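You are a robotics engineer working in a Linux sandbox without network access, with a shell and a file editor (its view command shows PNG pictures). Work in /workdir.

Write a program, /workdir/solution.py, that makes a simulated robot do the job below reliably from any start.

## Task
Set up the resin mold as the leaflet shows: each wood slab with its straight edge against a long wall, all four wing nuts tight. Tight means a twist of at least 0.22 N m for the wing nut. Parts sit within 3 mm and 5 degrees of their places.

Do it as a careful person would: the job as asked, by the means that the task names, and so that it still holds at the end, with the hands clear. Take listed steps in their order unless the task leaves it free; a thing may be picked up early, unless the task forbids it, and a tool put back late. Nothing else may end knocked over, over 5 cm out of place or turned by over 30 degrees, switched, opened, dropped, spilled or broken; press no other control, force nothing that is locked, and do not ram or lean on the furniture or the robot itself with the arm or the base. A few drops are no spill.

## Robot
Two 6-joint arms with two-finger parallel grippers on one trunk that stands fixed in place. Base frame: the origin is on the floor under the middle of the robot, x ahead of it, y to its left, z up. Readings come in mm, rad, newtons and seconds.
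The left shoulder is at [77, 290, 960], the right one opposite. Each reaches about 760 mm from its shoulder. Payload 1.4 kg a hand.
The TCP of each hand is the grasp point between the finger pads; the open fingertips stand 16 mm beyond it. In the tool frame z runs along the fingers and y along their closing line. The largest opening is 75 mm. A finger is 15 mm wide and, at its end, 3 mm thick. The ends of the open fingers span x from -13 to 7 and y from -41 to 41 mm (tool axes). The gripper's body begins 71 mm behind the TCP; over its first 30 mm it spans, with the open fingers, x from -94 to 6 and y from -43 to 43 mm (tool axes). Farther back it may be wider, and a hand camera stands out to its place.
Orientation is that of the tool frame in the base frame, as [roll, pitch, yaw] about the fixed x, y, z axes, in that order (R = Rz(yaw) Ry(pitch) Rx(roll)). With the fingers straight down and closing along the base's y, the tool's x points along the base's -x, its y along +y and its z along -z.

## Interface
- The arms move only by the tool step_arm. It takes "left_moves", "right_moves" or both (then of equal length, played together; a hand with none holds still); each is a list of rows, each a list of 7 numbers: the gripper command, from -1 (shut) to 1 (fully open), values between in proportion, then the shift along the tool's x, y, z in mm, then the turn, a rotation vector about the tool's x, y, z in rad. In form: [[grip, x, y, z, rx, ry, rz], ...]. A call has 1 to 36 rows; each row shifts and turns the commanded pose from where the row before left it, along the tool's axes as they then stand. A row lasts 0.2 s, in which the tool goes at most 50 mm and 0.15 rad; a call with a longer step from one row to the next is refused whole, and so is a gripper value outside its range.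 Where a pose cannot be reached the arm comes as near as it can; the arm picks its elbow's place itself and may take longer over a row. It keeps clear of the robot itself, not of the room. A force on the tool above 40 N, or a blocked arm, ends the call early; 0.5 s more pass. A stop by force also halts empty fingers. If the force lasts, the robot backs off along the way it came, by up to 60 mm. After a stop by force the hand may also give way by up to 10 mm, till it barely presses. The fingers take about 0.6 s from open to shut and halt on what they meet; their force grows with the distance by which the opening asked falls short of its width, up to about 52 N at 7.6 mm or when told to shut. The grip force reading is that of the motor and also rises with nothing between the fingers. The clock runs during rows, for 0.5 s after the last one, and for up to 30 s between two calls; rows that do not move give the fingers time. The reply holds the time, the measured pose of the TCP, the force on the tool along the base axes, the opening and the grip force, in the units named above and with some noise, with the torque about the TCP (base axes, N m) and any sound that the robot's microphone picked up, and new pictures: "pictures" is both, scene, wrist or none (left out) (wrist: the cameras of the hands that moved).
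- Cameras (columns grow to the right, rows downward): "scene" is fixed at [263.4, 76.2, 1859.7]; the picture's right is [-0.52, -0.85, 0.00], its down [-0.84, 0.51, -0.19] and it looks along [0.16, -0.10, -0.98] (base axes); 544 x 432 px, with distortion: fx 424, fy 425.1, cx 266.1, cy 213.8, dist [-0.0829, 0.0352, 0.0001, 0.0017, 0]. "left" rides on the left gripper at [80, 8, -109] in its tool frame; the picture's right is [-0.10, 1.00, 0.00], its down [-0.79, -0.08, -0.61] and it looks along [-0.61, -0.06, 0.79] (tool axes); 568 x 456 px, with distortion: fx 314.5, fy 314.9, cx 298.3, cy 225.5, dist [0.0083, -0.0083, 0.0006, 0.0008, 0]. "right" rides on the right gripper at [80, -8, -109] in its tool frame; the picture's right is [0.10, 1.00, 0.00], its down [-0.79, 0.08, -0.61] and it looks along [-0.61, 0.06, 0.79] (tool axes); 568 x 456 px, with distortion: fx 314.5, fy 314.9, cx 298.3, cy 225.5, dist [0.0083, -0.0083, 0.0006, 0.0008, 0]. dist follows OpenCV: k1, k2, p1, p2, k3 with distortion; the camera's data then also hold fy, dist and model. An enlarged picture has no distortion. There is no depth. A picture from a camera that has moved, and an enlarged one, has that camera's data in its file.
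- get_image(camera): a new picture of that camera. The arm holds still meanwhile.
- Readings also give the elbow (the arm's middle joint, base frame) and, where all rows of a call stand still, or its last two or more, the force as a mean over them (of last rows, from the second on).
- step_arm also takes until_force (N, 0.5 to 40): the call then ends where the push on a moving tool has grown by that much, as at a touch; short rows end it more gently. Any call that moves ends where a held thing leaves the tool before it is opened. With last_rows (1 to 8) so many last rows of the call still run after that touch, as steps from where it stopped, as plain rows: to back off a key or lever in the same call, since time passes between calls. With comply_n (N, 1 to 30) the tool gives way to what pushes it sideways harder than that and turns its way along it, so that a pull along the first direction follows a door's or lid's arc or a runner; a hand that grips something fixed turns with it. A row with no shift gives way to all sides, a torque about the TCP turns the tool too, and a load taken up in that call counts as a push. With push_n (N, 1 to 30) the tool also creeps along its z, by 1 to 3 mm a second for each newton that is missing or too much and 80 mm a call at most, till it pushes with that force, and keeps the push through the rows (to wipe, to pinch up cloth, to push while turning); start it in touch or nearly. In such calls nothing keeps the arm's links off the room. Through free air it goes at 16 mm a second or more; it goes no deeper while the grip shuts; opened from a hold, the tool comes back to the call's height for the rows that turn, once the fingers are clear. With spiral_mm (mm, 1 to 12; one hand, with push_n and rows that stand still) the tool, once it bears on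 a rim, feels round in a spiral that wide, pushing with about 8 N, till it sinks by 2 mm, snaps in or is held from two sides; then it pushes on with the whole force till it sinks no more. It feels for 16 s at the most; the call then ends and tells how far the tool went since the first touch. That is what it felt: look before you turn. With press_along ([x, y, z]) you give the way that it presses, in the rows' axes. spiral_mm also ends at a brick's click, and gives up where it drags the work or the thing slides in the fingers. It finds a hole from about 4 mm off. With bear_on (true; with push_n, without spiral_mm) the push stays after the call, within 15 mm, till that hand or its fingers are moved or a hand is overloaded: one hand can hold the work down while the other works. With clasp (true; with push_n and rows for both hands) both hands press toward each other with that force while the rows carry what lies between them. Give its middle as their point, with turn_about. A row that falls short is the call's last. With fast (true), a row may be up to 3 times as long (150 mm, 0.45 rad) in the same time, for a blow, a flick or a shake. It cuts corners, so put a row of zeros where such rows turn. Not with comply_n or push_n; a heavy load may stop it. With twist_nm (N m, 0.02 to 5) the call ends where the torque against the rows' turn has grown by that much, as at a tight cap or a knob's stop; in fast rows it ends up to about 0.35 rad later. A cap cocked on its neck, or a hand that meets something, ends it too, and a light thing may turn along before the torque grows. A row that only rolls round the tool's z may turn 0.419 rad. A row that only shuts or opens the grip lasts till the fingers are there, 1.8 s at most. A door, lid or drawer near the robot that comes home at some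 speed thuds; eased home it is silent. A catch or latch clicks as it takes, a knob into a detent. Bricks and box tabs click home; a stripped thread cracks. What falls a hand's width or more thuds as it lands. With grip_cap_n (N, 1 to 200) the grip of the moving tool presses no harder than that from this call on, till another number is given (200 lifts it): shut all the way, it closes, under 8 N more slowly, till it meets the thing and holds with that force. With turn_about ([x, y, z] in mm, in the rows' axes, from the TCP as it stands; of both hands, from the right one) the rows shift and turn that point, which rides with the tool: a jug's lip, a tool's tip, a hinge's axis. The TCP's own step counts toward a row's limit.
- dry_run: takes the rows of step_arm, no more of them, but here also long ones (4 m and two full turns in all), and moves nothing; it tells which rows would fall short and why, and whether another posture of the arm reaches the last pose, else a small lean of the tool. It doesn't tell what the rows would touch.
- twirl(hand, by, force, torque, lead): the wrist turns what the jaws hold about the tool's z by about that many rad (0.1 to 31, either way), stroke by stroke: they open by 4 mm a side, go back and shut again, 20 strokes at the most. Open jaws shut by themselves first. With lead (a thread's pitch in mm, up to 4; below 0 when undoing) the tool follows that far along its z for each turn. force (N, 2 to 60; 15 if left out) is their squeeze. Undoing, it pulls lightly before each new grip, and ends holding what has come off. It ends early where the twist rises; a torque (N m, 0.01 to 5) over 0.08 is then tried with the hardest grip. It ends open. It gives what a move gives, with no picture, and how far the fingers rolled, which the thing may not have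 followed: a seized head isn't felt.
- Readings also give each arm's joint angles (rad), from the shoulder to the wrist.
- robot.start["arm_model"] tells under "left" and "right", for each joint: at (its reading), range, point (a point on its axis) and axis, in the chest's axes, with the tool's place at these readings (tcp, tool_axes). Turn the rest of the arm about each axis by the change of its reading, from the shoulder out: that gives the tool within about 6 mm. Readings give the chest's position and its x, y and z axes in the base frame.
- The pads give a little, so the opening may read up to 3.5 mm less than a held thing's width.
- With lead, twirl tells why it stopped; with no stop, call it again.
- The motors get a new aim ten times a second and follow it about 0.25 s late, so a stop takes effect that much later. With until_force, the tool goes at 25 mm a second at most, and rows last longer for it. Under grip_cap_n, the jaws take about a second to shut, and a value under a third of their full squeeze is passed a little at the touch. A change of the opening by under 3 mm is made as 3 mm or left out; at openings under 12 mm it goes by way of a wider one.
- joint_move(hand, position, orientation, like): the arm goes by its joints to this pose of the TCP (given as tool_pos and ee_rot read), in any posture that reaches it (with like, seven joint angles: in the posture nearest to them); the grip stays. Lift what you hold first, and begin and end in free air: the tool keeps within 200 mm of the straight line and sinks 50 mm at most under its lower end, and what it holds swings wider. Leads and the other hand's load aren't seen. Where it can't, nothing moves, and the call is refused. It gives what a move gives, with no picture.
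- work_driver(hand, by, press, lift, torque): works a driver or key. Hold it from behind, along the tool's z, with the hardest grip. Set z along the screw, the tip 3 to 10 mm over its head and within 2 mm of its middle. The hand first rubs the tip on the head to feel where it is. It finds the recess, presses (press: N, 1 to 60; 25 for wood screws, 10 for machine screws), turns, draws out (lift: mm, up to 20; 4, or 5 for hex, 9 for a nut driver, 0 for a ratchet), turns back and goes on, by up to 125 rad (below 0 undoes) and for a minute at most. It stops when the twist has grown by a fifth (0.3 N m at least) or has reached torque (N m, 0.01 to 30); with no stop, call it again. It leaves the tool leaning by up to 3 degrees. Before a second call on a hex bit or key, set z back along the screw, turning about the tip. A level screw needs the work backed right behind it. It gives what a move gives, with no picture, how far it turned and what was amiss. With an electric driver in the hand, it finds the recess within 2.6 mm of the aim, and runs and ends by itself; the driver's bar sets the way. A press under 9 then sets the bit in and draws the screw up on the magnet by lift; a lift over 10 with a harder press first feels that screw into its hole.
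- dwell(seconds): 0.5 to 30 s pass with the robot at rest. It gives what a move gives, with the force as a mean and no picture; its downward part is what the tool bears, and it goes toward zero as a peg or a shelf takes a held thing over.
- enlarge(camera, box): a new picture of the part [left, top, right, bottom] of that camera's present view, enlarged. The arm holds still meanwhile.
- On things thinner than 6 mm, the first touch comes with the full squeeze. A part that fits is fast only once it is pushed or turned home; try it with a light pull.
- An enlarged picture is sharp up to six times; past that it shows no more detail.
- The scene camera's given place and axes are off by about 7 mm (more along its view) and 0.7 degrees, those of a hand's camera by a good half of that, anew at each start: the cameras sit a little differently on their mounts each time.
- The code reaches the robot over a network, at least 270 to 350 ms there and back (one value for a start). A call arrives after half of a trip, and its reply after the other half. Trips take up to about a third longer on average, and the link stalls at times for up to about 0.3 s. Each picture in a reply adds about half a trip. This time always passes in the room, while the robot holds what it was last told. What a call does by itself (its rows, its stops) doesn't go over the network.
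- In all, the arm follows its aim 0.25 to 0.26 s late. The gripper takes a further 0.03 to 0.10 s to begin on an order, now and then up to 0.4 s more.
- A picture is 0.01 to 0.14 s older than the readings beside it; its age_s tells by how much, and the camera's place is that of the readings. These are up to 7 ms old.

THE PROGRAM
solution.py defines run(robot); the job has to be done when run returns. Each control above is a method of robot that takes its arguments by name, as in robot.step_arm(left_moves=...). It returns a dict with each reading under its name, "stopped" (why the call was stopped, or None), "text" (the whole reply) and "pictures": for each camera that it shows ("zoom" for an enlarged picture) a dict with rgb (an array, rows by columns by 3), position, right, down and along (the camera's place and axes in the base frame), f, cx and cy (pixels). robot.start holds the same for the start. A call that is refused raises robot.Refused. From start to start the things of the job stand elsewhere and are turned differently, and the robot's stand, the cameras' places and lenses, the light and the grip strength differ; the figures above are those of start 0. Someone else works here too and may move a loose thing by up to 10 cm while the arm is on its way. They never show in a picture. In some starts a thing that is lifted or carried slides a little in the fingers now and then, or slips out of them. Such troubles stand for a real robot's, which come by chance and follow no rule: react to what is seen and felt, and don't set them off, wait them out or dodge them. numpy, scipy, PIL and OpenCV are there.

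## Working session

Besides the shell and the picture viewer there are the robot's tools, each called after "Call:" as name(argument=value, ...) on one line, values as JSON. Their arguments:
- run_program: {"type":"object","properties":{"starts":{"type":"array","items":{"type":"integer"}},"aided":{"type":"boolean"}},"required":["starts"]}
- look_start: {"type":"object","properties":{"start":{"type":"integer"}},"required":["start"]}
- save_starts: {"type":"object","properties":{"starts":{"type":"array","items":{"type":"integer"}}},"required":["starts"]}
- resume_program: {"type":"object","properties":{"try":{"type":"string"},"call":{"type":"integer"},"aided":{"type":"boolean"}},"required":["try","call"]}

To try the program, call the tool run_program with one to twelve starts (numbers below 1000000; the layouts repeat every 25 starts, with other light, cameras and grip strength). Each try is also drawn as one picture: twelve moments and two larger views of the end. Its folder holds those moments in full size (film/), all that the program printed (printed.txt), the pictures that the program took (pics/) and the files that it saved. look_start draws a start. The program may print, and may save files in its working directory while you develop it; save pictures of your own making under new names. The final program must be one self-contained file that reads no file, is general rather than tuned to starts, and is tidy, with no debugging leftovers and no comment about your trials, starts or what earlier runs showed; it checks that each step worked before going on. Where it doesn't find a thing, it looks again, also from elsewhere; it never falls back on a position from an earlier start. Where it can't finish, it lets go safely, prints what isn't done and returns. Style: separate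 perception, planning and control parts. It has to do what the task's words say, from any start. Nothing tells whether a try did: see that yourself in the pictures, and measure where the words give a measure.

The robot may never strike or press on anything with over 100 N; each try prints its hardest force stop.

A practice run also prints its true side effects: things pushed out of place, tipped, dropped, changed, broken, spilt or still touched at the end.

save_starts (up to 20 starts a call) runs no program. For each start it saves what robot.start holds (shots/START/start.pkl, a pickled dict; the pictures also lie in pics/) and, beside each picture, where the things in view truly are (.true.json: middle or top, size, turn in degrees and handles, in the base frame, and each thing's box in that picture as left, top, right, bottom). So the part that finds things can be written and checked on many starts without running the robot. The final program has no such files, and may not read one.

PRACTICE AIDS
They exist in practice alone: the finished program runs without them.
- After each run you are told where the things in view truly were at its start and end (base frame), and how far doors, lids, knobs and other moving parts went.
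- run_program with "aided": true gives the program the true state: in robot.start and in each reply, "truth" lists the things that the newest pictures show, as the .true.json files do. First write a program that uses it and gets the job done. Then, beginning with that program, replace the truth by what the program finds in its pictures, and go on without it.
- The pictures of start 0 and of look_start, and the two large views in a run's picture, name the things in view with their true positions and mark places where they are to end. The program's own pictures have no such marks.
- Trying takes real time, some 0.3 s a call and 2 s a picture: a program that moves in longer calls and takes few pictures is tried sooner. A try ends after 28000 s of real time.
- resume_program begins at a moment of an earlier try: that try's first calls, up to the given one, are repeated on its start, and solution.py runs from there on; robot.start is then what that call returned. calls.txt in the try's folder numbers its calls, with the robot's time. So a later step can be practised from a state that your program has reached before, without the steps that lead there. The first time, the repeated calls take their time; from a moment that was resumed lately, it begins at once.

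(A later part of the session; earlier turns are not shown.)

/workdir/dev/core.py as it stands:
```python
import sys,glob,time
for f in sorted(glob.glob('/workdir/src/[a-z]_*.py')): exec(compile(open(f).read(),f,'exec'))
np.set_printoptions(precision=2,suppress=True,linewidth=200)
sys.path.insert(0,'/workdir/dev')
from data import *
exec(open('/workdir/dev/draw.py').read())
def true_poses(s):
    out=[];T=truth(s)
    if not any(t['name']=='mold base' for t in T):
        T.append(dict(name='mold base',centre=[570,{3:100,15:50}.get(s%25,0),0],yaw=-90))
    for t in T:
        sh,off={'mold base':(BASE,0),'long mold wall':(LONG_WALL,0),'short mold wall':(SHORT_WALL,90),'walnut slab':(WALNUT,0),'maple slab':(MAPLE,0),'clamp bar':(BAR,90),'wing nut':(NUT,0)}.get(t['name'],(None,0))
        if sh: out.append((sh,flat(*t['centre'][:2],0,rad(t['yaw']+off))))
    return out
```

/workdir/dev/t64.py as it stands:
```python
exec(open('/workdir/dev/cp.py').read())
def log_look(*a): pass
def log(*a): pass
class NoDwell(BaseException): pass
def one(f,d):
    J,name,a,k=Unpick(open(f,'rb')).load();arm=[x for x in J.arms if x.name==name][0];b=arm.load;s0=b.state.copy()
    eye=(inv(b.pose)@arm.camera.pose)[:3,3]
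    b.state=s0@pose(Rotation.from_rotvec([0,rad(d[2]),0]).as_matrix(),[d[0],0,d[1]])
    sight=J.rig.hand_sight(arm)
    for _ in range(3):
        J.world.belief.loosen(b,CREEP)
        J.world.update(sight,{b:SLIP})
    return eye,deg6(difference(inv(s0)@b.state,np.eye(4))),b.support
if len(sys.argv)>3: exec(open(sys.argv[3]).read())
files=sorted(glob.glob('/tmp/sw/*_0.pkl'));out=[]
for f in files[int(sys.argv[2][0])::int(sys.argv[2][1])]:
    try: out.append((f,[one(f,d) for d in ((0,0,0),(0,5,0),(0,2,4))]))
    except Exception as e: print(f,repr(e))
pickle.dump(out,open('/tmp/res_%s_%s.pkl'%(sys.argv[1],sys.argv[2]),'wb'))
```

```bash
cd /workdir && cat dev/t68.py; echo ------; cat dev/_res.py; echo ------; cat dev/x21.py; echo ------; cat dev/v.sh; echo -----; grep -l "nominal\|NOMINAL" dev/*.py | head; ls dev | grep -vE '^(t|x)[0-9]+' | head -80; ls -l --time-style=full-iso runs/071_start283 runs/071_start294
```

```text
exec(open('/workdir/dev/cp.py').read())
J=replay('069_start270','03');W=J.world
class Stop(BaseException): pass
old=Handler.look
def spy(self,arm,*a,**k):
    if REC.n>=104: raise Stop(arm)
    return old(self,arm,*a,**k)
Handler.look=spy
try: J.work()
except Stop as s: arm=s.args[0]
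Handler.look=old;os.chdir('/tmp')
body=arm.load;s0=body.state.copy()
sight=J.rig.hand_sight(arm);v=sight.views[0]
def draw():
    k=2.5;im=cv2.resize(v.rgb.astype(np.uint8),None,fx=k,fy=k,interpolation=cv2.INTER_CUBIC)
    e=find_edges(v,arm.camera.pose,body,sight.screens(),3);T=inv(arm.camera.pose)@body.pose
    for p in v.project(apply(T,e[0])): cv2.circle(im,(int(round(p[0]*k+(k-1)/2)),int(round(p[1]*k+(k-1)/2))),1,(255,0,0),-1)
    return im[:,400:1100]
print('eye in wall',(inv(body.pose)@arm.camera.pose)[:3,3])
ref=World.refine
def r2(self,*a,**k):
    o=ref(self,*a,**k);print('refine',deg6(difference(body.state,s0)),body.seen,body.support,self.agreement());return o
World.refine=r2
a=draw();J.look(arm);b=draw();print(deg6(difference(body.state,s0)),body.seen,body.support)
cv2.imwrite('/workdir/view/z.png',np.hstack([a,b])[:,:,::-1])
------
def run(robot):
    H=restore(robot,'/workdir/runs/049_start159/cp_13.pkl');W=H.world
    for a in H.arms:
        a.note_readings();a.aim=a.joints+a.sag;a.stuck=np.zeros(6);a.parked=True;a.order=a.opening
    for nut in W.loose(NUT): W.lose(nut,fallen=True)
    W.belief.loosen(W.base,on_plane(10,3))
    H.work()
------
def run(robot):
    import glob
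    for p in sorted(glob.glob('/workdir/runs/069_*/cp_06.pkl')):
        H=Unpick(open(p,'rb')).load()[1]
        if all(norm(np.subtract(H.rig.reply[k],robot.start[k]))<0.6 for k in ('left_tool_pos','right_tool_pos')): break
    else: print('no checkpoint');return
    J=restore(robot,p);steps=list(J.steps())
    for i in range(6,9):
        log('STEP',i)
        if not J.persist(steps[i][1]): print('failed',i,J.trouble);break
    J.withdraw()
------
#!/bin/bash
export OMP_NUM_THREADS=1
python dev/t64.py $1 02 $2 & python dev/t64.py $1 12 $2; wait
-----
_res.py
ba.py
calib.pkl
calib2.pkl
chk_map.py
core.py
cp.py
cueA.pkl
cueB.pkl
data.py
dbg.py
dist.py
draw.py
e1.py
e2.py
e3.py
e4.py
ed.py
final.py
final_048.py
final_054.py
final_058.py
final_065.py
final_069.py
final_071.py
flip.py
full.py
kin0.py
lib0.py
maps.pkl
maps2.pkl
meas0.py
meas1.py
mk.py
mon.py
mont.py
nl.sh
nutbench.py
nutset.py
res.sh
sil.pkl
sim.py
sum.sh
v.sh
wingfit.py
works.py
works2.py
runs/071_start283:
total 1380
-rw-r--r-- 1 agent agent   10779 1970-01-01 00:00:00.000000000 +0000 calls.txt
-rw-r--r-- 1 agent agent 1256775 1970-01-01 00:00:00.000000000 +0000 film.png
-rw-r--r-- 1 agent agent       0 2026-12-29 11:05:48.141568022 +0000 printed.txt
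-rw-r--r-- 1 agent agent  141051 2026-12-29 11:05:47.781568038 +0000 solution.py

runs/071_start294:
total 1340
-rw-r--r-- 1 agent agent   10094 1970-01-01 00:00:00.000000000 +0000 calls.txt
-rw-r--r-- 1 agent agent 1214373 1970-01-01 00:00:00.000000000 +0000 film.png
-rw-r--r-- 1 agent agent       0 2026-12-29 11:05:08.702689307 +0000 printed.txt
-rw-r--r-- 1 agent agent  141051 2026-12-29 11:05:08.415033246 +0000 solution.py
```

Call:
run_program(starts=[295,296,297,298,299,300,301,302,303,304,305,306])

```text
start 295: the program ran to its end; ended at 1435 s after 493 calls; force stops 0; side effects: none; picture: runs/077_start295/film.png
truly, at the start (base frame, mm): long mold wall middle [495.0, 244.0, 753.0], turned -5.0 degrees; short mold wall middle [395.0, 125.0, 753.0], turned -15.0 degrees; walnut slab middle [534.0, -153.0, 749.0], turned -2.0 degrees; clamp bar middle [617.0, 468.0, 749.0], turned -90.0 degrees; long mold wall middle [575.0, 340.0, 753.0], turned -10.0 degrees; short mold wall middle [390.0, -40.0, 753.0], turned 7.0 degrees; maple slab middle [583.0, -230.0, 749.0], turned 1.0 degrees; clamp bar middle [561.0, 420.0, 749.0], turned -90.0 degrees; wing nut middle [504.0, -319.0, 750.0], turned -5.0 degrees; wing nut middle [511.0, -440.0, 750.0], turned -33.0 degrees; wing nut middle [676.0, -317.0, 750.0], turned 137.0 degrees; wing nut middle [526.0, -380.0, 750.0], turned 117.0 degrees; mold base middle [570.0, 50.0, 772.0], turned -90.0 degrees
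truly, at the end (base frame, mm): long mold wall middle [476.0, 60.0, 768.0], turned -95.0 degrees; short mold wall middle [566.0, 168.0, 768.0], turned -95.0 degrees; walnut slab middle [511.0, 55.0, 764.0], turned -95.0 degrees; clamp bar middle [552.0, -7.0, 782.0], turned -95.0 degrees; long mold wall middle [639.0, 46.0, 768.0], turned 85.0 degrees; short mold wall middle [547.0, -62.0, 768.0], turned -95.0 degrees; maple slab middle [604.0, 49.0, 764.0], turned 85.0 degrees; clamp bar middle [562.0, 114.0, 782.0], turned -95.0 degrees; wing nut middle [482.0, 120.0, 801.0], turned -117.0 degrees; wing nut middle [643.0, 107.0, 801.0], turned 56.0 degrees; wing nut middle [633.0, -13.0, 801.0], turned -140.0 degrees; wing nut middle [472.0, 1.0, 801.0], turned -144.0 degrees

start 296: the program ran to its end; ended at 1325 s after 470 calls; force stops 0; side effects: none; picture: runs/077_start296/film.png
truly, at the start (base frame, mm): long mold wall middle [441.0, 406.0, 753.0], turned -2.0 degrees; short mold wall middle [274.0, 337.0, 753.0], turned -1.0 degrees; walnut slab middle [383.0, -36.0, 749.0], turned 9.0 degrees; clamp bar middle [368.0, 497.0, 749.0], turned -87.0 degrees; long mold wall middle [455.0, 447.0, 753.0], turned 0.0 degrees; short mold wall middle [311.0, 99.0, 753.0], turned -158.0 degrees; maple slab middle [392.0, -127.0, 749.0], turned -5.0 degrees; clamp bar middle [452.0, 633.0, 749.0], turned 59.0 degrees; wing nut middle [314.0, -275.0, 750.0], turned 5.0 degrees; wing nut middle [373.0, -260.0, 750.0], turned -111.0 degrees; wing nut middle [527.0, -239.0, 750.0], turned 47.0 degrees; wing nut middle [561.0, -84.0, 750.0], turned -103.0 degrees; mold base middle [470.0, 200.0, 772.0], turned -90.0 degrees; mold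 leaflet middle [714.0, 222.0, 873.0], turned -90.0 degrees
truly, at the end (base frame, mm): long mold wall middle [374.0, 204.0, 768.0], turned -93.0 degrees; short mold wall middle [448.0, 84.0, 768.0], turned -93.0 degrees; walnut slab middle [409.0, 201.0, 764.0], turned -93.0 degrees; clamp bar middle [458.0, 259.0, 782.0], turned -94.0 degrees; long mold wall middle [537.0, 194.0, 768.0], turned 87.0 degrees; short mold wall middle [462.0, 315.0, 768.0], turned 87.0 degrees; maple slab middle [502.0, 197.0, 764.0], turned 87.0 degrees; clamp bar middle [452.0, 139.0, 782.0], turned -94.0 degrees; wing nut middle [371.0, 144.0, 801.0], turned 22.0 degrees; wing nut middle [378.0, 264.0, 801.0], turned -139.0 degrees; wing nut middle [540.0, 254.0, 801.0], turned 49.0 degrees; wing nut middle [533.0, 134.0, 801.0], turned -149.0 degrees

start 297: the program ran to its end; ended at 1706 s after 623 calls; force stops 0; side effects: none; picture: runs/077_start297/film.png
truly, at the start (base frame, mm): long mold wall middle [567.0, 195.0, 753.0], turned 0.0 degrees; short mold wall middle [388.0, 139.0, 753.0], turned 1.0 degrees; walnut slab middle [521.0, -207.0, 749.0], turned -1.0 degrees; clamp bar middle [589.0, 340.0, 749.0], turned 77.0 degrees; long mold wall middle [562.0, 261.0, 753.0], turned 0.0 degrees; short mold wall middle [365.0, -91.0, 753.0], turned -5.0 degrees; maple slab middle [477.0, -293.0, 749.0], turned -9.0 degrees; clamp bar middle [452.0, 451.0, 749.0], turned 63.0 degrees; wing nut middle [428.0, -426.0, 750.0], turned -165.0 degrees; wing nut middle [483.0, -383.0, 750.0], turned -91.0 degrees; wing nut middle [597.0, -378.0, 750.0], turned 138.0 degrees; wing nut middle [638.0, -423.0, 750.0], turned -176.0 degrees
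truly, at the end (base frame, mm): long mold wall middle [345.0, -2.0, 768.0], turned -91.0 degrees; short mold wall middle [428.0, 112.0, 768.0], turned 89.0 degrees; walnut slab middle [380.0, -5.0, 764.0], turned -91.0 degrees; clamp bar middle [589.0, 340.0, 749.0], turned 77.0 degrees; long mold wall middle [509.0, -5.0, 768.0], turned 89.0 degrees; short mold wall middle [424.0, -120.0, 768.0], turned -91.0 degrees; maple slab middle [474.0, -5.0, 764.0], turned 89.0 degrees; clamp bar middle [406.0, 210.0, 749.0], turned 79.0 degrees; wing nut middle [428.0, -426.0, 750.0], turned -165.0 degrees; wing nut middle [483.0, -383.0, 750.0], turned -91.0 degrees; wing nut middle [597.0, -378.0, 750.0], turned 138.0 degrees; wing nut middle [638.0, -423.0, 750.0], turned -176.0 degrees
Not done, as the clamp bar is not where it was: a clamp bar, a clamp bar, a wing nut, a wing nut, a wing nut, a wing nut, putting the mold back

start 298: the program ran to its end; ended at 1326 s after 442 calls; force stops 0; side effects: none; picture: runs/077_start298/film.png
truly, at the start (base frame, mm): long mold wall middle [515.0, 197.0, 753.0], turned -179.0 degrees; short mold wall middle [413.0, 70.0, 753.0], turned 157.0 degrees; walnut slab middle [565.0, -207.0, 749.0], turned 6.0 degrees; clamp bar middle [465.0, 298.0, 749.0], turned 91.0 degrees; long mold wall middle [555.0, 255.0, 753.0], turned 1.0 degrees; short mold wall middle [380.0, -139.0, 753.0], turned -14.0 degrees; maple slab middle [646.0, -288.0, 749.0], turned -1.0 degrees; clamp bar middle [542.0, 448.0, 749.0], turned -176.0 degrees; wing nut middle [557.0, -414.0, 750.0], turned -62.0 degrees; wing nut middle [459.0, -459.0, 750.0], turned 119.0 degrees; wing nut middle [615.0, -439.0, 750.0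], turned -92.0 degrees; wing nut middle [695.0, -421.0, 750.0], turned -161.0 degrees; mold base middle [570.0, 0.0, 772.0], turned -90.0 degrees
truly, at the end (base frame, mm): long mold wall middle [638.0, -1.0, 768.0], turned 93.0 degrees; short mold wall middle [550.0, 110.0, 768.0], turned 93.0 degrees; walnut slab middle [511.0, -10.0, 764.0], turned -87.0 degrees; clamp bar middle [553.0, 55.0, 782.0], turned 93.0 degrees; long mold wall middle [475.0, -9.0, 768.0], turned -87.0 degrees; short mold wall middle [562.0, -121.0, 768.0], turned -87.0 degrees; maple slab middle [603.0, -2.0, 764.0], turned 94.0 degrees; clamp bar middle [560.0, -66.0, 782.0], turned 93.0 degrees; wing nut middle [479.0, -70.0, 801.0], turned 70.0 degrees; wing nut middle [472.0, 50.0, 801.0], turned -104.0 degrees; wing nut middle [634.0, 59.0, 801.0], turned 70.0 degrees; wing nut middle [641.0, -61.0, 801.0], turned -130.0 degrees

start 299: the program ran to its end; ended at 1734 s after 601 calls; force stops 0; side effects: none; picture: runs/077_start299/film.png
truly, at the start (base frame, mm): long mold wall middle [555.0, 195.0, 753.0], turned -1.0 degrees; short mold wall middle [436.0, 74.0, 753.0], turned -173.0 degrees; walnut slab middle [542.0, -201.0, 749.0], turned 2.0 degrees; clamp bar middle [378.0, 274.0, 749.0], turned 171.0 degrees; long mold wall middle [553.0, 273.0, 753.0], turned -12.0 degrees; short mold wall middle [391.0, -100.0, 753.0], turned -16.0 degrees; maple slab middle [605.0, -287.0, 749.0], turned 7.0 degrees; clamp bar middle [572.0, 417.0, 749.0], turned -151.0 degrees; wing nut middle [457.0, -288.0, 750.0], turned 144.0 degrees; wing nut middle [444.0, -398.0, 750.0], turned 110.0 degrees; wing nut middle [576.0, -435.0, 750.0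], turned -47.0 degrees; wing nut middle [752.0, -279.0, 750.0], turned -164.0 degrees; mold base middle [570.0, 0.0, 772.0], turned -90.0 degrees
truly, at the end (base frame, mm): long mold wall middle [642.0, -6.0, 768.0], turned -94.0 degrees; short mold wall middle [570.0, 116.0, 768.0], turned -94.0 degrees; walnut slab middle [514.0, 3.0, 764.0], turned -94.0 degrees; clamp bar middle [565.0, 62.0, 782.0], turned 85.0 degrees; long mold wall middle [479.0, 7.0, 768.0], turned -94.0 degrees; short mold wall middle [550.0, -115.0, 768.0], turned -94.0 degrees; maple slab middle [607.0, -3.0, 764.0], turned 85.0 degrees; clamp bar middle [555.0, -59.0, 782.0], turned -95.0 degrees; wing nut middle [484.0, 67.0, 801.0], turned 138.0 degrees; wing nut middle [475.0, -52.0, 801.0], turned -141.0 degrees; wing nut middle [646.0, 55.0, 801.0], turned 57.0 degrees; wing nut middle [636.0, -65.0, 801.0], turned 39.0 degrees

start 300: the program ran to its end; ended at 1425 s after 490 calls; force stops 0; side effects: none; picture: runs/077_start300/film.png
truly, at the start (base frame, mm): long mold wall middle [564.0, 175.0, 753.0], turned 1.0 degrees; short mold wall middle [365.0, 108.0, 753.0], turned 4.0 degrees; walnut slab middle [578.0, -194.0, 749.0], turned -5.0 degrees; clamp bar middle [507.0, 347.0, 749.0], turned 84.0 degrees; long mold wall middle [618.0, 266.0, 753.0], turned 1.0 degrees; short mold wall middle [414.0, -144.0, 753.0], turned -11.0 degrees; maple slab middle [502.0, -312.0, 749.0], turned -2.0 degrees; clamp bar middle [569.0, 426.0, 749.0], turned -103.0 degrees; wing nut middle [392.0, -433.0, 750.0], turned -129.0 degrees; wing nut middle [446.0, -442.0, 750.0], turned 84.0 degrees; wing nut middle [490.0, -385.0, 750.0], turned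 96.0 degrees; wing nut middle [709.0, -273.0, 750.0], turned 104.0 degrees; mold base middle [570.0, 0.0, 772.0], turned -90.0 degrees
truly, at the end (base frame, mm): long mold wall middle [478.0, 14.0, 768.0], turned -93.0 degrees; short mold wall middle [564.0, 126.0, 768.0], turned 87.0 degrees; walnut slab middle [513.0, 10.0, 764.0], turned -93.0 degrees; clamp bar middle [562.0, 71.0, 782.0], turned 87.0 degrees; long mold wall middle [641.0, 6.0, 768.0], turned 87.0 degrees; short mold wall middle [555.0, -106.0, 768.0], turned -93.0 degrees; maple slab middle [607.0, 9.0, 764.0], turned 87.0 degrees; clamp bar middle [557.0, -49.0, 782.0], turned -93.0 degrees; wing nut middle [476.0, -46.0, 801.0], turned -141.0 degrees; wing nut middle [643.0, 67.0, 801.0], turned 59.0 degrees; wing nut middle [482.0, 74.0, 801.0], turned 62.0 degrees; wing nut middle [638.0, -53.0, 801.0], turned 41.0 degrees

start 301: the program ran to its end; ended at 1389 s after 496 calls; force stops 0; side effects: none; picture: runs/077_start301/film.png
truly, at the start (base frame, mm): long mold wall middle [526.0, 352.0, 753.0], turned 3.0 degrees; short mold wall middle [378.0, 231.0, 753.0], turned 177.0 degrees; walnut slab middle [473.0, -51.0, 749.0], turned 5.0 degrees; clamp bar middle [483.0, 580.0, 749.0], turned -95.0 degrees; long mold wall middle [622.0, 438.0, 753.0], turned -1.0 degrees; short mold wall middle [428.0, 98.0, 753.0], turned 0.0 degrees; maple slab middle [528.0, -130.0, 749.0], turned -3.0 degrees; clamp bar middle [546.0, 494.0, 749.0], turned -91.0 degrees; wing nut middle [568.0, -280.0, 750.0], turned -45.0 degrees; wing nut middle [431.0, -244.0, 750.0], turned -151.0 degrees; wing nut middle [517.0, -204.0, 750.0], turned 81.0 degrees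; wing nut middle [759.0, -195.0, 750.0], turned 46.0 degrees; mold base middle [570.0, 150.0, 772.0], turned -90.0 degrees
truly, at the end (base frame, mm): long mold wall middle [469.0, 165.0, 768.0], turned -95.0 degrees; short mold wall middle [539.0, 43.0, 768.0], turned 85.0 degrees; walnut slab middle [504.0, 161.0, 764.0], turned -95.0 degrees; clamp bar middle [555.0, 219.0, 782.0], turned -95.0 degrees; long mold wall middle [632.0, 151.0, 768.0], turned 85.0 degrees; short mold wall middle [559.0, 274.0, 768.0], turned 85.0 degrees; maple slab middle [597.0, 153.0, 764.0], turned 85.0 degrees; clamp bar middle [545.0, 98.0, 782.0], turned -95.0 degrees; wing nut middle [636.0, 211.0, 801.0], turned 68.0 degrees; wing nut middle [475.0, 225.0, 801.0], turned -118.0 degrees; wing nut middle [464.0, 105.0, 801.0], turned 37.0 degrees; wing nut middle [626.0, 91.0, 801.0], turned -127.0 degrees

start 302: the program ran to its end; ended at 1392 s after 478 calls; force stops 0; side effects: none; picture: runs/077_start302/film.png
truly, at the start (base frame, mm): long mold wall middle [520.0, 285.0, 753.0], turned -4.0 degrees; short mold wall middle [395.0, 167.0, 753.0], turned -141.0 degrees; walnut slab middle [559.0, -103.0, 749.0], turned 2.0 degrees; clamp bar middle [591.0, 407.0, 749.0], turned 99.0 degrees; long mold wall middle [540.0, 344.0, 753.0], turned -4.0 degrees; short mold wall middle [412.0, 1.0, 753.0], turned 3.0 degrees; maple slab middle [489.0, -178.0, 749.0], turned 3.0 degrees; clamp bar middle [671.0, 533.0, 749.0], turned 51.0 degrees; wing nut middle [443.0, -273.0, 750.0], turned 85.0 degrees; wing nut middle [549.0, -246.0, 750.0], turned 160.0 degrees; wing nut middle [511.0, -355.0, 750.0], turned -36.0 degrees; wing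 nut middle [570.0, -330.0, 750.0], turned 92.0 degrees; mold base middle [570.0, 100.0, 772.0], turned -90.0 degrees
truly, at the end (base frame, mm): long mold wall middle [472.0, 114.0, 768.0], turned -94.0 degrees; short mold wall middle [562.0, 224.0, 768.0], turned -94.0 degrees; walnut slab middle [507.0, 110.0, 764.0], turned -94.0 degrees; clamp bar middle [558.0, 169.0, 782.0], turned 86.0 degrees; long mold wall middle [635.0, 102.0, 768.0], turned 86.0 degrees; short mold wall middle [544.0, -8.0, 768.0], turned -94.0 degrees; maple slab middle [600.0, 103.0, 764.0], turned 86.0 degrees; clamp bar middle [548.0, 48.0, 782.0], turned 86.0 degrees; wing nut middle [477.0, 174.0, 801.0], turned 60.0 degrees; wing nut middle [468.0, 55.0, 801.0], turned -143.0 degrees; wing nut middle [638.0, 163.0, 801.0], turned 56.0 degrees; wing nut middle [630.0, 43.0, 801.0], turned 47.0 degrees

start 303: the program ran to its end; ended at 1398 s after 474 calls; force stops 0; side effects: none; picture: runs/077_start303/film.png
truly, at the start (base frame, mm): long mold wall middle [510.0, 288.0, 753.0], turned -3.0 degrees; short mold wall middle [390.0, 180.0, 753.0], turned 156.0 degrees; walnut slab middle [572.0, -106.0, 749.0], turned 1.0 degrees; clamp bar middle [495.0, 410.0, 749.0], turned -78.0 degrees; long mold wall middle [592.0, 339.0, 753.0], turned -178.0 degrees; short mold wall middle [393.0, -35.0, 753.0], turned 24.0 degrees; maple slab middle [478.0, -180.0, 749.0], turned 3.0 degrees; clamp bar middle [623.0, 556.0, 749.0], turned -70.0 degrees; wing nut middle [378.0, -272.0, 750.0], turned -79.0 degrees; wing nut middle [485.0, -332.0, 750.0], turned 52.0 degrees; wing nut middle [615.0, -331.0, 750.0], turned 86.0 degrees; wing nut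 middle [699.0, -241.0, 750.0], turned -97.0 degrees
truly, at the end (base frame, mm): long mold wall middle [474.0, 112.0, 768.0], turned -93.0 degrees; short mold wall middle [561.0, 223.0, 768.0], turned 87.0 degrees; walnut slab middle [509.0, 108.0, 764.0], turned -93.0 degrees; clamp bar middle [558.0, 169.0, 782.0], turned -93.0 degrees; long mold wall middle [637.0, 103.0, 768.0], turned 87.0 degrees; short mold wall middle [549.0, -9.0, 768.0], turned -93.0 degrees; maple slab middle [602.0, 104.0, 764.0], turned 87.0 degrees; clamp bar middle [552.0, 48.0, 782.0], turned -93.0 degrees; wing nut middle [478.0, 172.0, 801.0], turned -121.0 degrees; wing nut middle [471.0, 53.0, 801.0], turned 40.0 degrees; wing nut middle [639.0, 164.0, 801.0], turned 60.0 degrees; wing nut middle [633.0, 44.0, 801.0], turned -137.0 degrees

start 304: the program ran to its end; ended at 1370 s after 508 calls; force stops 0; side effects: none; picture: runs/077_start304/film.png
truly, at the start (base frame, mm): long mold wall middle [518.0, 209.0, 753.0], turned 0.0 degrees; short mold wall middle [398.0, 74.0, 753.0], turned 4.0 degrees; walnut slab middle [546.0, -195.0, 749.0], turned 0.0 degrees; clamp bar middle [484.0, 349.0, 749.0], turned 79.0 degrees; long mold wall middle [529.0, 270.0, 753.0], turned 1.0 degrees; short mold wall middle [387.0, -128.0, 753.0], turned 0.0 degrees; maple slab middle [635.0, -284.0, 749.0], turned -4.0 degrees; clamp bar middle [521.0, 470.0, 749.0], turned -78.0 degrees; wing nut middle [446.0, -365.0, 750.0], turned 39.0 degrees; wing nut middle [535.0, -408.0, 750.0], turned -127.0 degrees; wing nut middle [564.0, -478.0, 750.0], turned 42.0 degrees; wing nut middle [721.0, -403.0, 750.0], turned 26.0 degrees; mold base middle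 [570.0, 0.0, 772.0], turned -90.0 degrees
truly, at the end (base frame, mm): long mold wall middle [647.0, 3.0, 768.0], turned 87.0 degrees; short mold wall middle [570.0, 123.0, 768.0], turned 87.0 degrees; walnut slab middle [519.0, 7.0, 764.0], turned -93.0 degrees; clamp bar middle [568.0, 67.0, 782.0], turned 87.0 degrees; long mold wall middle [484.0, 10.0, 768.0], turned -93.0 degrees; short mold wall middle [559.0, -109.0, 768.0], turned -93.0 degrees; maple slab middle [613.0, 5.0, 764.0], turned 87.0 degrees; clamp bar middle [563.0, -53.0, 782.0], turned -93.0 degrees; wing nut middle [487.0, 71.0, 801.0], turned 68.0 degrees; wing nut middle [482.0, -49.0, 801.0], turned -140.0 degrees; wing nut middle [649.0, 64.0, 801.0], turned -119.0 degrees; wing nut middle [644.0, -56.0, 801.0], turned 42.0 degrees

start 305: the program ran to its end; ended at 1384 s after 491 calls; force stops 0; side effects: none; picture: runs/077_start305/film.png
truly, at the start (base frame, mm): long mold wall middle [526.0, 363.0, 753.0], turned 0.0 degrees; short mold wall middle [417.0, 248.0, 753.0], turned 12.0 degrees; walnut slab middle [510.0, -49.0, 749.0], turned 172.0 degrees; clamp bar middle [541.0, 466.0, 749.0], turned -92.0 degrees; long mold wall middle [513.0, 414.0, 753.0], turned 2.0 degrees; short mold wall middle [432.0, 81.0, 753.0], turned -4.0 degrees; maple slab middle [562.0, -184.0, 749.0], turned -2.0 degrees; clamp bar middle [518.0, 597.0, 749.0], turned 37.0 degrees; wing nut middle [393.0, -197.0, 750.0], turned 13.0 degrees; wing nut middle [546.0, -283.0, 750.0], turned -96.0 degrees; wing nut middle [463.0, -272.0, 750.0], turned 141.0 degrees; wing nut middle [600.0, -274.0, 750.0], turned -52.0 degrees; mold base middle [570.0, 150.0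, 772.0], turned -90.0 degrees
truly, at the end (base frame, mm): long mold wall middle [641.0, 144.0, 768.0], turned 86.0 degrees; short mold wall middle [568.0, 265.0, 768.0], turned -94.0 degrees; walnut slab middle [513.0, 151.0, 764.0], turned -94.0 degrees; clamp bar middle [563.0, 210.0, 782.0], turned -94.0 degrees; long mold wall middle [478.0, 155.0, 768.0], turned -94.0 degrees; short mold wall middle [551.0, 33.0, 768.0], turned -94.0 degrees; maple slab middle [606.0, 147.0, 764.0], turned 86.0 degrees; clamp bar middle [556.0, 91.0, 782.0], turned -94.0 degrees; wing nut middle [483.0, 215.0, 801.0], turned 56.0 degrees; wing nut middle [475.0, 95.0, 801.0], turned -149.0 degrees; wing nut middle [644.0, 204.0, 801.0], turned -109.0 degrees; wing nut middle [636.0, 85.0, 801.0], turned 54.0 degrees

start 306: the program ran to its end; ended at 1507 s after 527 calls; force stops 0; side effects: none; picture: runs/077_start306/film.png
truly, at the start (base frame, mm): long mold wall middle [527.0, 261.0, 753.0], turned -1.0 degrees; short mold wall middle [391.0, 107.0, 753.0], turned -174.0 degrees; walnut slab middle [522.0, -150.0, 749.0], turned -10.0 degrees; clamp bar middle [592.0, 370.0, 749.0], turned -89.0 degrees; long mold wall middle [550.0, 303.0, 753.0], turned -1.0 degrees; short mold wall middle [374.0, -79.0, 753.0], turned -1.0 degrees; maple slab middle [530.0, -250.0, 749.0], turned 0.0 degrees; clamp bar middle [558.0, 471.0, 749.0], turned -73.0 degrees; wing nut middle [466.0, -378.0, 750.0], turned -70.0 degrees; wing nut middle [407.0, -344.0, 750.0], turned 148.0 degrees; wing nut middle [590.0, -316.0, 750.0], turned 22.0 degrees; wing nut middle [636.0, -413.0, 750.0], turned -176.0 degrees; mold base middle [570.0, 50.0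, 772.0], turned -90.0 degrees
truly, at the end (base frame, mm): long mold wall middle [650.0, 47.0, 768.0], turned 89.0 degrees; short mold wall middle [571.0, 165.0, 768.0], turned -91.0 degrees; walnut slab middle [522.0, 48.0, 764.0], turned -91.0 degrees; clamp bar middle [566.0, -11.0, 782.0], turned -91.0 degrees; long mold wall middle [486.0, 50.0, 768.0], turned -91.0 degrees; short mold wall middle [564.0, -68.0, 768.0], turned -91.0 degrees; maple slab middle [615.0, 46.0, 764.0], turned 89.0 degrees; clamp bar middle [570.0, 110.0, 782.0], turned -91.0 degrees; wing nut middle [486.0, -9.0, 801.0], turned -140.0 degrees; wing nut middle [488.0, 111.0, 801.0], turned -101.0 degrees; wing nut middle [650.0, 108.0, 801.0], turned 60.0 degrees; wing nut middle [648.0, -12.0, 801.0], turned -137.0 degrees
```

View /workdir/runs/077_start297/film.png

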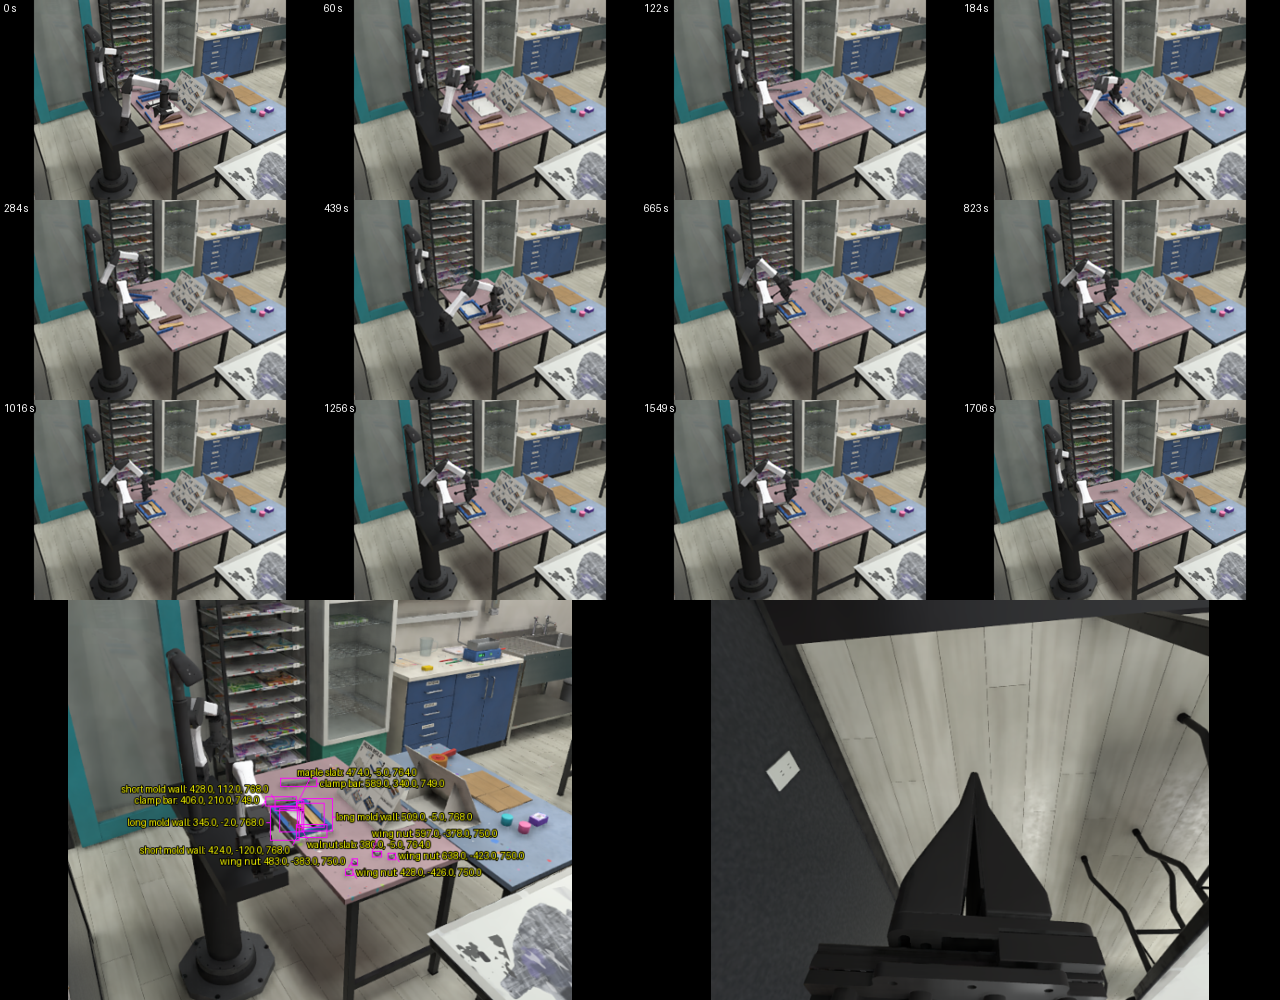

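```bash
cd /workdir; ls runs/077_start297; wc -l runs/077_start297/calls.txt; sed -n 230,630p runs/077_start297/calls.txt | tr '\n' ';' | cut -c1-12000; ls src; wc -l src/*; cat dev/mk.py; cat dev/dbg.py; cat dev/cp.py
```

```text
calls.txt
film
film.png
pics
printed.txt
solution.py
623 runs/077_start297/calls.txt
230 649.3 s step_arm;231 651.2 s step_arm;232 652.9 s step_arm;233 657.0 s step_arm;234 659.9 s step_arm;235 665.5 s step_arm;236 668.5 s step_arm;237 673.2 s step_arm;238 675.1 s step_arm;239 677.0 s step_arm;240 678.9 s step_arm;241 680.1 s step_arm;242 682.0 s step_arm;243 683.2 s step_arm;244 684.2 s step_arm;245 685.8 s step_arm;246 689.6 s step_arm;247 692.6 s step_arm;248 694.2 s step_arm;249 695.9 s step_arm;250 697.3 s step_arm;251 698.7 s step_arm;252 700.5 s step_arm;253 703.5 s step_arm;254 705.5 s step_arm;255 707.2 s step_arm;256 708.4 s step_arm;257 710.7 s step_arm;258 714.6 s step_arm;259 717.0 s step_arm;260 719.8 s step_arm;261 722.9 s step_arm;262 727.7 s step_arm;263 731.2 s step_arm;264 734.6 s step_arm;265 738.0 s step_arm;266 741.5 s step_arm;267 744.9 s step_arm;268 748.3 s step_arm;269 749.4 s step_arm;270 751.0 s step_arm;271 752.8 s step_arm;272 755.1 s step_arm;273 757.9 s step_arm;274 762.8 s step_arm;275 766.3 s step_arm;276 769.7 s step_arm;277 773.2 s step_arm;278 776.7 s step_arm;279 780.2 s step_arm;280 783.6 s step_arm;281 784.7 s step_arm;282 786.4 s step_arm;283 787.6 s step_arm;284 788.7 s step_arm;285 790.3 s step_arm;286 793.7 s step_arm;287 796.6 s step_arm;288 798.5 s step_arm;289 799.6 s step_arm;290 800.9 s step_arm;291 802.8 s step_arm;292 804.9 s step_arm;293 806.9 s step_arm;294 808.5 s step_arm;295 809.8 s step_arm;296 812.1 s step_arm;297 815.8 s step_arm;298 819.8 s step_arm;299 822.6 s step_arm;300 825.5 s step_arm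;301 828.3 s step_arm;302 833.1 s step_arm;303 836.6 s step_arm;304 840.0 s step_arm;305 843.5 s step_arm;306 846.9 s step_arm;307 850.4 s step_arm;308 853.9 s step_arm;309 855.0 s step_arm;310 856.9 s step_arm;311 858.6 s step_arm;312 861.1 s step_arm;313 864.0 s step_arm;314 868.9 s step_arm;315 872.4 s step_arm;316 875.9 s step_arm;317 879.3 s step_arm;318 882.7 s step_arm;319 886.2 s step_arm;320 889.7 s step_arm;321 890.7 s step_arm;322 892.4 s step_arm;323 893.6 s step_arm;324 894.6 s step_arm;325 896.3 s step_arm;326 899.9 s step_arm;327 902.9 s step_arm;328 904.3 s step_arm;329 905.3 s step_arm;330 906.6 s step_arm;331 908.5 s step_arm;332 910.6 s step_arm;333 912.6 s step_arm;334 914.2 s step_arm;335 915.5 s step_arm;336 917.7 s step_arm;337 921.5 s step_arm;338 923.7 s step_arm;339 926.6 s step_arm;340 931.4 s step_arm;341 934.8 s step_arm;342 938.3 s step_arm;343 941.8 s step_arm;344 945.2 s step_arm;345 948.6 s step_arm;346 952.1 s step_arm;347 953.1 s step_arm;348 955.0 s step_arm;349 956.7 s step_arm;350 961.0 s step_arm;351 963.8 s step_arm;352 968.7 s step_arm;353 972.1 s step_arm;354 975.6 s step_arm;355 979.1 s step_arm;356 982.6 s step_arm;357 986.0 s step_arm;358 989.5 s step_arm;359 990.6 s step_arm;360 992.5 s step_arm;361 993.7 s step_arm;362 994.8 s step_arm;363 996.6 s step_arm;364 1000.0 s step_arm;365 1003.5 s step_arm;366 1004.9 s step_arm;367 1006.1 s step_arm;368 1007.3 s step_arm;369 1008.5 s step_arm;370 1010.4 s step_arm;371 1012.6 s step_arm;372 1014.5 s step_arm;373 1016.2 s step_arm;374 1017.5 s step_arm;375 1019.7 s step_arm;376 1024.0 s step_arm;377 1028.1 s step_arm;378 1031.4 s step_arm;379 1034.2 s step_arm;380 1037.2 s step_arm;381 1042.1 s step_arm;382 1045.6 s step_arm;383 1049.0 s step_arm;384 1052.5 s step_arm;385 1056.0 s step_arm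;386 1059.5 s step_arm;387 1063.0 s step_arm;388 1064.1 s step_arm;389 1065.9 s step_arm;390 1067.7 s step_arm;391 1072.0 s step_arm;392 1076.9 s step_arm;393 1080.4 s step_arm;394 1083.9 s step_arm;395 1087.3 s step_arm;396 1090.8 s step_arm;397 1094.2 s step_arm;398 1097.7 s step_arm;399 1098.7 s step_arm;400 1100.6 s step_arm;401 1101.8 s step_arm;402 1102.9 s step_arm;403 1104.5 s step_arm;404 1108.0 s step_arm;405 1110.7 s step_arm;406 1112.2 s step_arm;407 1113.2 s step_arm;408 1114.5 s step_arm;409 1116.3 s step_arm;410 1118.5 s step_arm;411 1120.5 s step_arm;412 1122.1 s step_arm;413 1123.3 s step_arm;414 1125.7 s step_arm;415 1129.9 s step_arm;416 1132.1 s step_arm;417 1137.1 s step_arm;418 1140.5 s step_arm;419 1144.0 s step_arm;420 1147.5 s step_arm;421 1151.0 s step_arm;422 1154.5 s step_arm;423 1157.9 s step_arm;424 1158.9 s step_arm;425 1160.6 s step_arm;426 1162.3 s step_arm;427 1166.6 s step_arm;428 1171.5 s step_arm;429 1174.9 s step_arm;430 1178.4 s step_arm;431 1181.8 s step_arm;432 1185.3 s step_arm;433 1188.7 s step_arm;434 1192.1 s step_arm;435 1193.2 s step_arm;436 1194.8 s step_arm;437 1196.0 s step_arm;438 1197.0 s step_arm;439 1198.8 s step_arm;440 1202.3 s step_arm;441 1205.2 s step_arm;442 1206.7 s step_arm;443 1207.7 s step_arm;444 1208.9 s step_arm;445 1210.8 s step_arm;446 1212.9 s step_arm;447 1214.9 s step_arm;448 1216.5 s step_arm;449 1217.8 s step_arm;450 1220.2 s step_arm;451 1224.3 s step_arm;452 1228.3 s step_arm;453 1231.1 s step_arm;454 1234.0 s step_arm;455 1238.8 s step_arm;456 1242.3 s step_arm;457 1245.8 s step_arm;458 1249.3 s step_arm;459 1252.7 s step_arm;460 1256.2 s step_arm;461 1259.6 s step_arm;462 1260.6 s step_arm;463 1262.5 s step_arm;464 1264.4 s step_arm;465 1268.7 s step_arm;466 1273.5 s step_arm;467 1277.0 s step_arm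;468 1280.5 s step_arm;469 1283.9 s step_arm;470 1287.3 s step_arm;471 1290.8 s step_arm;472 1294.2 s step_arm;473 1295.3 s step_arm;474 1297.1 s step_arm;475 1298.3 s step_arm;476 1299.3 s step_arm;477 1300.9 s step_arm;478 1304.4 s step_arm;479 1307.3 s step_arm;480 1308.8 s step_arm;481 1309.9 s step_arm;482 1311.2 s step_arm;483 1313.0 s step_arm;484 1315.2 s step_arm;485 1317.1 s step_arm;486 1318.6 s step_arm;487 1320.4 s step_arm;488 1321.7 s step_arm;489 1324.0 s step_arm;490 1327.7 s step_arm;491 1330.0 s step_arm;492 1334.8 s step_arm;493 1338.3 s step_arm;494 1341.8 s step_arm;495 1345.3 s step_arm;496 1348.8 s step_arm;497 1352.3 s step_arm;498 1355.8 s step_arm;499 1356.8 s step_arm;500 1358.7 s step_arm;501 1360.5 s step_arm;502 1364.2 s step_arm;503 1369.1 s step_arm;504 1372.7 s step_arm;505 1376.2 s step_arm;506 1379.6 s step_arm;507 1383.1 s step_arm;508 1386.5 s step_arm;509 1390.0 s step_arm;510 1391.1 s step_arm;511 1392.9 s step_arm;512 1394.1 s step_arm;513 1395.1 s step_arm;514 1396.8 s step_arm;515 1400.2 s step_arm;516 1403.0 s step_arm;517 1404.4 s step_arm;518 1405.7 s step_arm;519 1406.9 s step_arm;520 1408.9 s step_arm;521 1411.1 s step_arm;522 1413.2 s step_arm;523 1414.6 s step_arm;524 1416.5 s step_arm;525 1417.7 s step_arm;526 1420.0 s step_arm;527 1424.0 s step_arm;528 1427.9 s step_arm;529 1430.7 s step_arm;530 1433.5 s step_arm;531 1436.4 s step_arm;532 1441.1 s step_arm;533 1444.6 s step_arm;534 1448.0 s step_arm;535 1451.5 s step_arm;536 1455.0 s step_arm;537 1458.5 s step_arm;538 1461.9 s step_arm;539 1462.9 s step_arm;540 1464.6 s step_arm;541 1466.4 s step_arm;542 1470.2 s step_arm;543 1475.1 s step_arm;544 1478.6 s step_arm;545 1482.0 s step_arm;546 1485.5 s step_arm;547 1489.0 s step_arm;548 1492.4 s step_arm;549 1495.8 s step_arm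;550 1496.9 s step_arm;551 1498.8 s step_arm;552 1500.0 s step_arm;553 1501.0 s step_arm;554 1502.6 s step_arm;555 1506.1 s step_arm;556 1509.0 s step_arm;557 1510.4 s step_arm;558 1511.5 s step_arm;559 1512.8 s step_arm;560 1514.8 s step_arm;561 1517.1 s step_arm;562 1519.2 s step_arm;563 1520.8 s step_arm;564 1522.1 s step_arm;565 1524.5 s step_arm;566 1528.7 s step_arm;567 1532.6 s step_arm;568 1535.5 s step_arm;569 1538.0 s step_arm;570 1540.7 s step_arm;571 1545.6 s step_arm;572 1549.0 s step_arm;573 1552.5 s step_arm;574 1556.0 s step_arm;575 1559.5 s step_arm;576 1563.0 s step_arm;577 1566.4 s step_arm;578 1567.5 s step_arm;579 1569.3 s step_arm;580 1571.0 s step_arm;581 1575.3 s step_arm;582 1578.0 s step_arm;583 1583.0 s step_arm;584 1586.4 s step_arm;585 1589.9 s step_arm;586 1593.3 s step_arm;587 1596.7 s step_arm;588 1600.2 s step_arm;589 1603.6 s step_arm;590 1604.6 s step_arm;591 1606.5 s step_arm;592 1607.7 s step_arm;593 1608.7 s step_arm;594 1610.4 s step_arm;595 1613.9 s step_arm;596 1617.2 s step_arm;597 1618.7 s step_arm;598 1619.7 s step_arm;599 1621.0 s step_arm;600 1622.9 s step_arm;601 1625.1 s step_arm;602 1627.2 s step_arm;603 1628.8 s step_arm;604 1630.0 s step_arm;605 1632.0 s step_arm;606 1633.2 s step_arm;607 1634.3 s step_arm;608 1635.5 s step_arm;609 1637.3 s step_arm;610 1640.9 s step_arm;611 1641.2 s get_image;612 1641.7 s enlarge;613 1642.3 s enlarge;614 1653.5 s get_image;615 1653.9 s enlarge;616 1654.5 s enlarge;617 1669.1 s step_arm;618 1680.0 s step_arm;619 1689.8 s step_arm;620 1698.7 s step_arm;621 1699.9 s step_arm;622 1701.5 s step_arm;623 1705.4 s step_arm;
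a_geometry.py
b_models.py
c_belief.py
d_vision.py
e_world.py
f_planning.py
g_control.py
h_handling.py
i_job.py
   179 src/a_geometry.py
   398 src/b_models.py
   141 src/c_belief.py
   408 src/d_vision.py
   333 src/e_world.py
   415 src/f_planning.py
   243 src/g_control.py
   505 src/h_handling.py
   217 src/i_job.py
  2839 total
import sys,glob
src=''.join(open(f).read() for f in sorted(glob.glob('/workdir/src/[a-z]_*.py')))
for f in sys.argv[1:]: src+='\n'+open('/workdir/dev/'+f).read()
open('/workdir/solution.py','w').write(src.rstrip()+'\n');compile(src,'s','exec')
import pickle,time,traceback,io,os
np.set_printoptions(precision=1,suppress=True,linewidth=200)
LOGF=open('log.txt','w');REC=None
def log(*a):
    print('%3d'%(REC.n if REC else 0),*['%.1f'%x if isinstance(x,float) else x for x in a],file=LOGF,flush=True)
class Recorder:
    """keeps all replies so that the program can be replayed offline"""
    def __init__(s,robot,n=0):
        global REC
        REC=s;s.r=robot;s.start=robot.start;s.Refused=robot.Refused;s.f=open('calls.pkl','wb');s.n=n;s.keep('start',{},robot.start)
    def keep(s,name,k,reply):
        d=dict(reply);d['pictures']={c:{**p,'rgb':cv2.imencode('.png',p['rgb'])[1]} for c,p in reply.get('pictures',{}).items()}
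        pickle.dump((name,k,d),s.f);s.f.flush()
    def __getattr__(s,name):
        def f(**k):
            r=getattr(s.r,name)(**k);s.n+=1;s.keep(name,k,r)
            t=r.get('text','')
            for line in t.split('\n'):
                if any(w in line.lower() for w in ('sound','thud','click','short','slip','stopp')): log('   text:',line[:200])
            return r
        return f
def deg6(t): return np.asarray(t)*[1,1,1,57.3,57.3,57.3]
def log_look(H,arm,sight):
    W=H.world
    log('   look',arm.name[0],'%.0f %.2f'%W.agreement(),' '.join('%s %.0f %.2f'%(b.shape.name[:3],b.seen,b.support) for b in W.bodies if b.seen and b.support<.7))
    os.makedirs('ov',exist_ok=True);ims=[]
    for v in sight.views:
        im=cv2.resize(v.rgb.astype(np.uint8),None,fx=2,fy=2,interpolation=cv2.INTER_CUBIC)
        for b in W.known():
            T=inv(arm.camera.pose)@b.pose;P=apply(T,b.shape.edges(inv(T)[:3,3])[0]);P=P[P[:,2]>20]
            for p in v.project(P)[::2]: cv2.circle(im,(int(round(p[0]*2+.5)),int(round(p[1]*2+.5))),1,(255,0,0) if b is arm.load else (255,255,0),-1)
        ims.append(cv2.resize(im,(1136,912)))
    cv2.imwrite('ov/%03d.jpg'%REC.n,np.hstack(ims)[:,:,::-1],[1,80])
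class Pick(pickle.Pickler):
    def persistent_id(s,o):
        if isinstance(o,Recorder): return 'REC'
        if isinstance(o,type) and globals().get(o.__name__) is o: return o.__name__
        if isinstance(o,Shape):
            k=[k for k,v in globals().items() if v is o.kind][0]
            return k if o is o.kind else 'LYING[%s][%d]'%(k,LYING[o.kind].index(o))
class Unpick(pickle.Unpickler):
    def persistent_load(s,k): return eval(k,globals())
def checkpoint(H,name):
    Pick(open('cp_%s.pkl'%name,'wb')).dump((REC.n,H));log('checkpoint',name)
def restore(robot,path):
    R=Recorder(robot);n,H=Unpick(open(path,'rb')).load();R.n=n;H.rig.reply={**robot.start};upgrade(H,path);return H
def upgrade(H,path):
    if not hasattr(H.rig.scene_camera,'hue'):
        P=pickle.load(open(os.path.dirname(path)+'/calls.pkl','rb'))[2]['pictures']
        for name,c in [('scene',H.rig.scene_camera)]+[(a.name,a.camera) for a in H.arms]:
            c.__class__=Camera;c.hue=Camera(None,None,{**P[name],'rgb':cv2.imdecode(P[name]['rgb'],1)}).hue
class TapeThenLive:
    """recorded replies up to a call, then the live robot"""
    def __init__(s,robot,run,first,last):
        s.r=robot;s.Refused=robot.Refused;s.i=first;s.last=last;s.c={};f=open('/workdir/runs/%s/calls.pkl'%run,'rb')
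        for i in range(last+1):
            x=pickle.load(f)
            if i>=first: s.c[i]=x
        s.start=s.decode(s.c[first][2])
    def decode(s,d): return {**d,'pictures':{c:{**p,'rgb':cv2.imdecode(p['rgb'],1)} for c,p in d.get('pictures',{}).items()}}
    def __getattr__(s,name):
        def f(**k):
            s.i+=1
            if s.i>s.last: return getattr(s.r,name)(**k)
            assert s.c[s.i][0]==name;return s.decode(s.c[s.i][2])
        return f
def restore_to(robot,run,cp,call):
    p='/workdir/runs/%s/cp_%s.pkl'%(run,cp);n=Unpick(open(p,'rb')).load()[0]
    return restore(TapeThenLive(robot,run,n,call),p)
# offline: load a checkpoint
exec(open('/workdir/dev/core.py').read())
import os;os.chdir('/tmp')
exec(open('/workdir/dev/dbg.py').read())
os.chdir('/workdir')
def load(run,cp): return Unpick(open('/workdir/runs/%s/cp_%s.pkl'%(run,cp),'rb')).load()[1]
def calls(run):
    f=open('/workdir/runs/%s/calls.pkl'%run,'rb');out=[]
    while True:
        try: out.append(pickle.load(f))
        except EOFError: return out
def decode(d): return {**d,'pictures':{c:{**p,'rgb':cv2.imdecode(p['rgb'],1)} for c,p in d.get('pictures',{}).items()}}
class Tape:
    Refused=KeyError
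    def __init__(s,run,n,first=0): s.c=calls(run);s.i=n-first;s.start=decode(s.c[s.i][2])
    def __getattr__(s,name):
        def f(**k):
            s.i+=1;n,kk,d=s.c[s.i];assert n==name,(n,name);return decode(d)
        return f
def replay(run,cp,first=0):
    global LOGF
    os.chdir('/tmp');p='/workdir/runs/%s/cp_%s.pkl'%(run,cp);n=Unpick(open(p,'rb')).load()[0]
    return restore(Tape(run,n,first),p)
def marks(W,sight,v,k=4,bodies=None):
    im=cv2.resize(v.rgb.astype(np.uint8),None,fx=k,fy=k,interpolation=cv2.INTER_CUBIC);lens=sight.camera.pose
    zoom=v.focal[0]/sight.views[0].focal[0]
    for b in bodies or W.known():
        e=find_edges(v,lens,b,W.blockers(sight,b),np.ceil(2.5*zoom))
        if e is None: continue
        P,ac,fo,me,w=e;px=v.project(apply(inv(lens)@b.pose,P));er=(px*ac).sum(1,keepdims=True)-fo
        ok=((abs(er)<.6+.5*zoom)&(me>.04)).any(1)
        for p,o in zip(px,ok): cv2.circle(im,(int(round(p[0]*k+(k-1)/2)),int(round(p[1]*k+(k-1)/2))),2,(0,255,0) if o else (255,0,0),-1)
    return im
```

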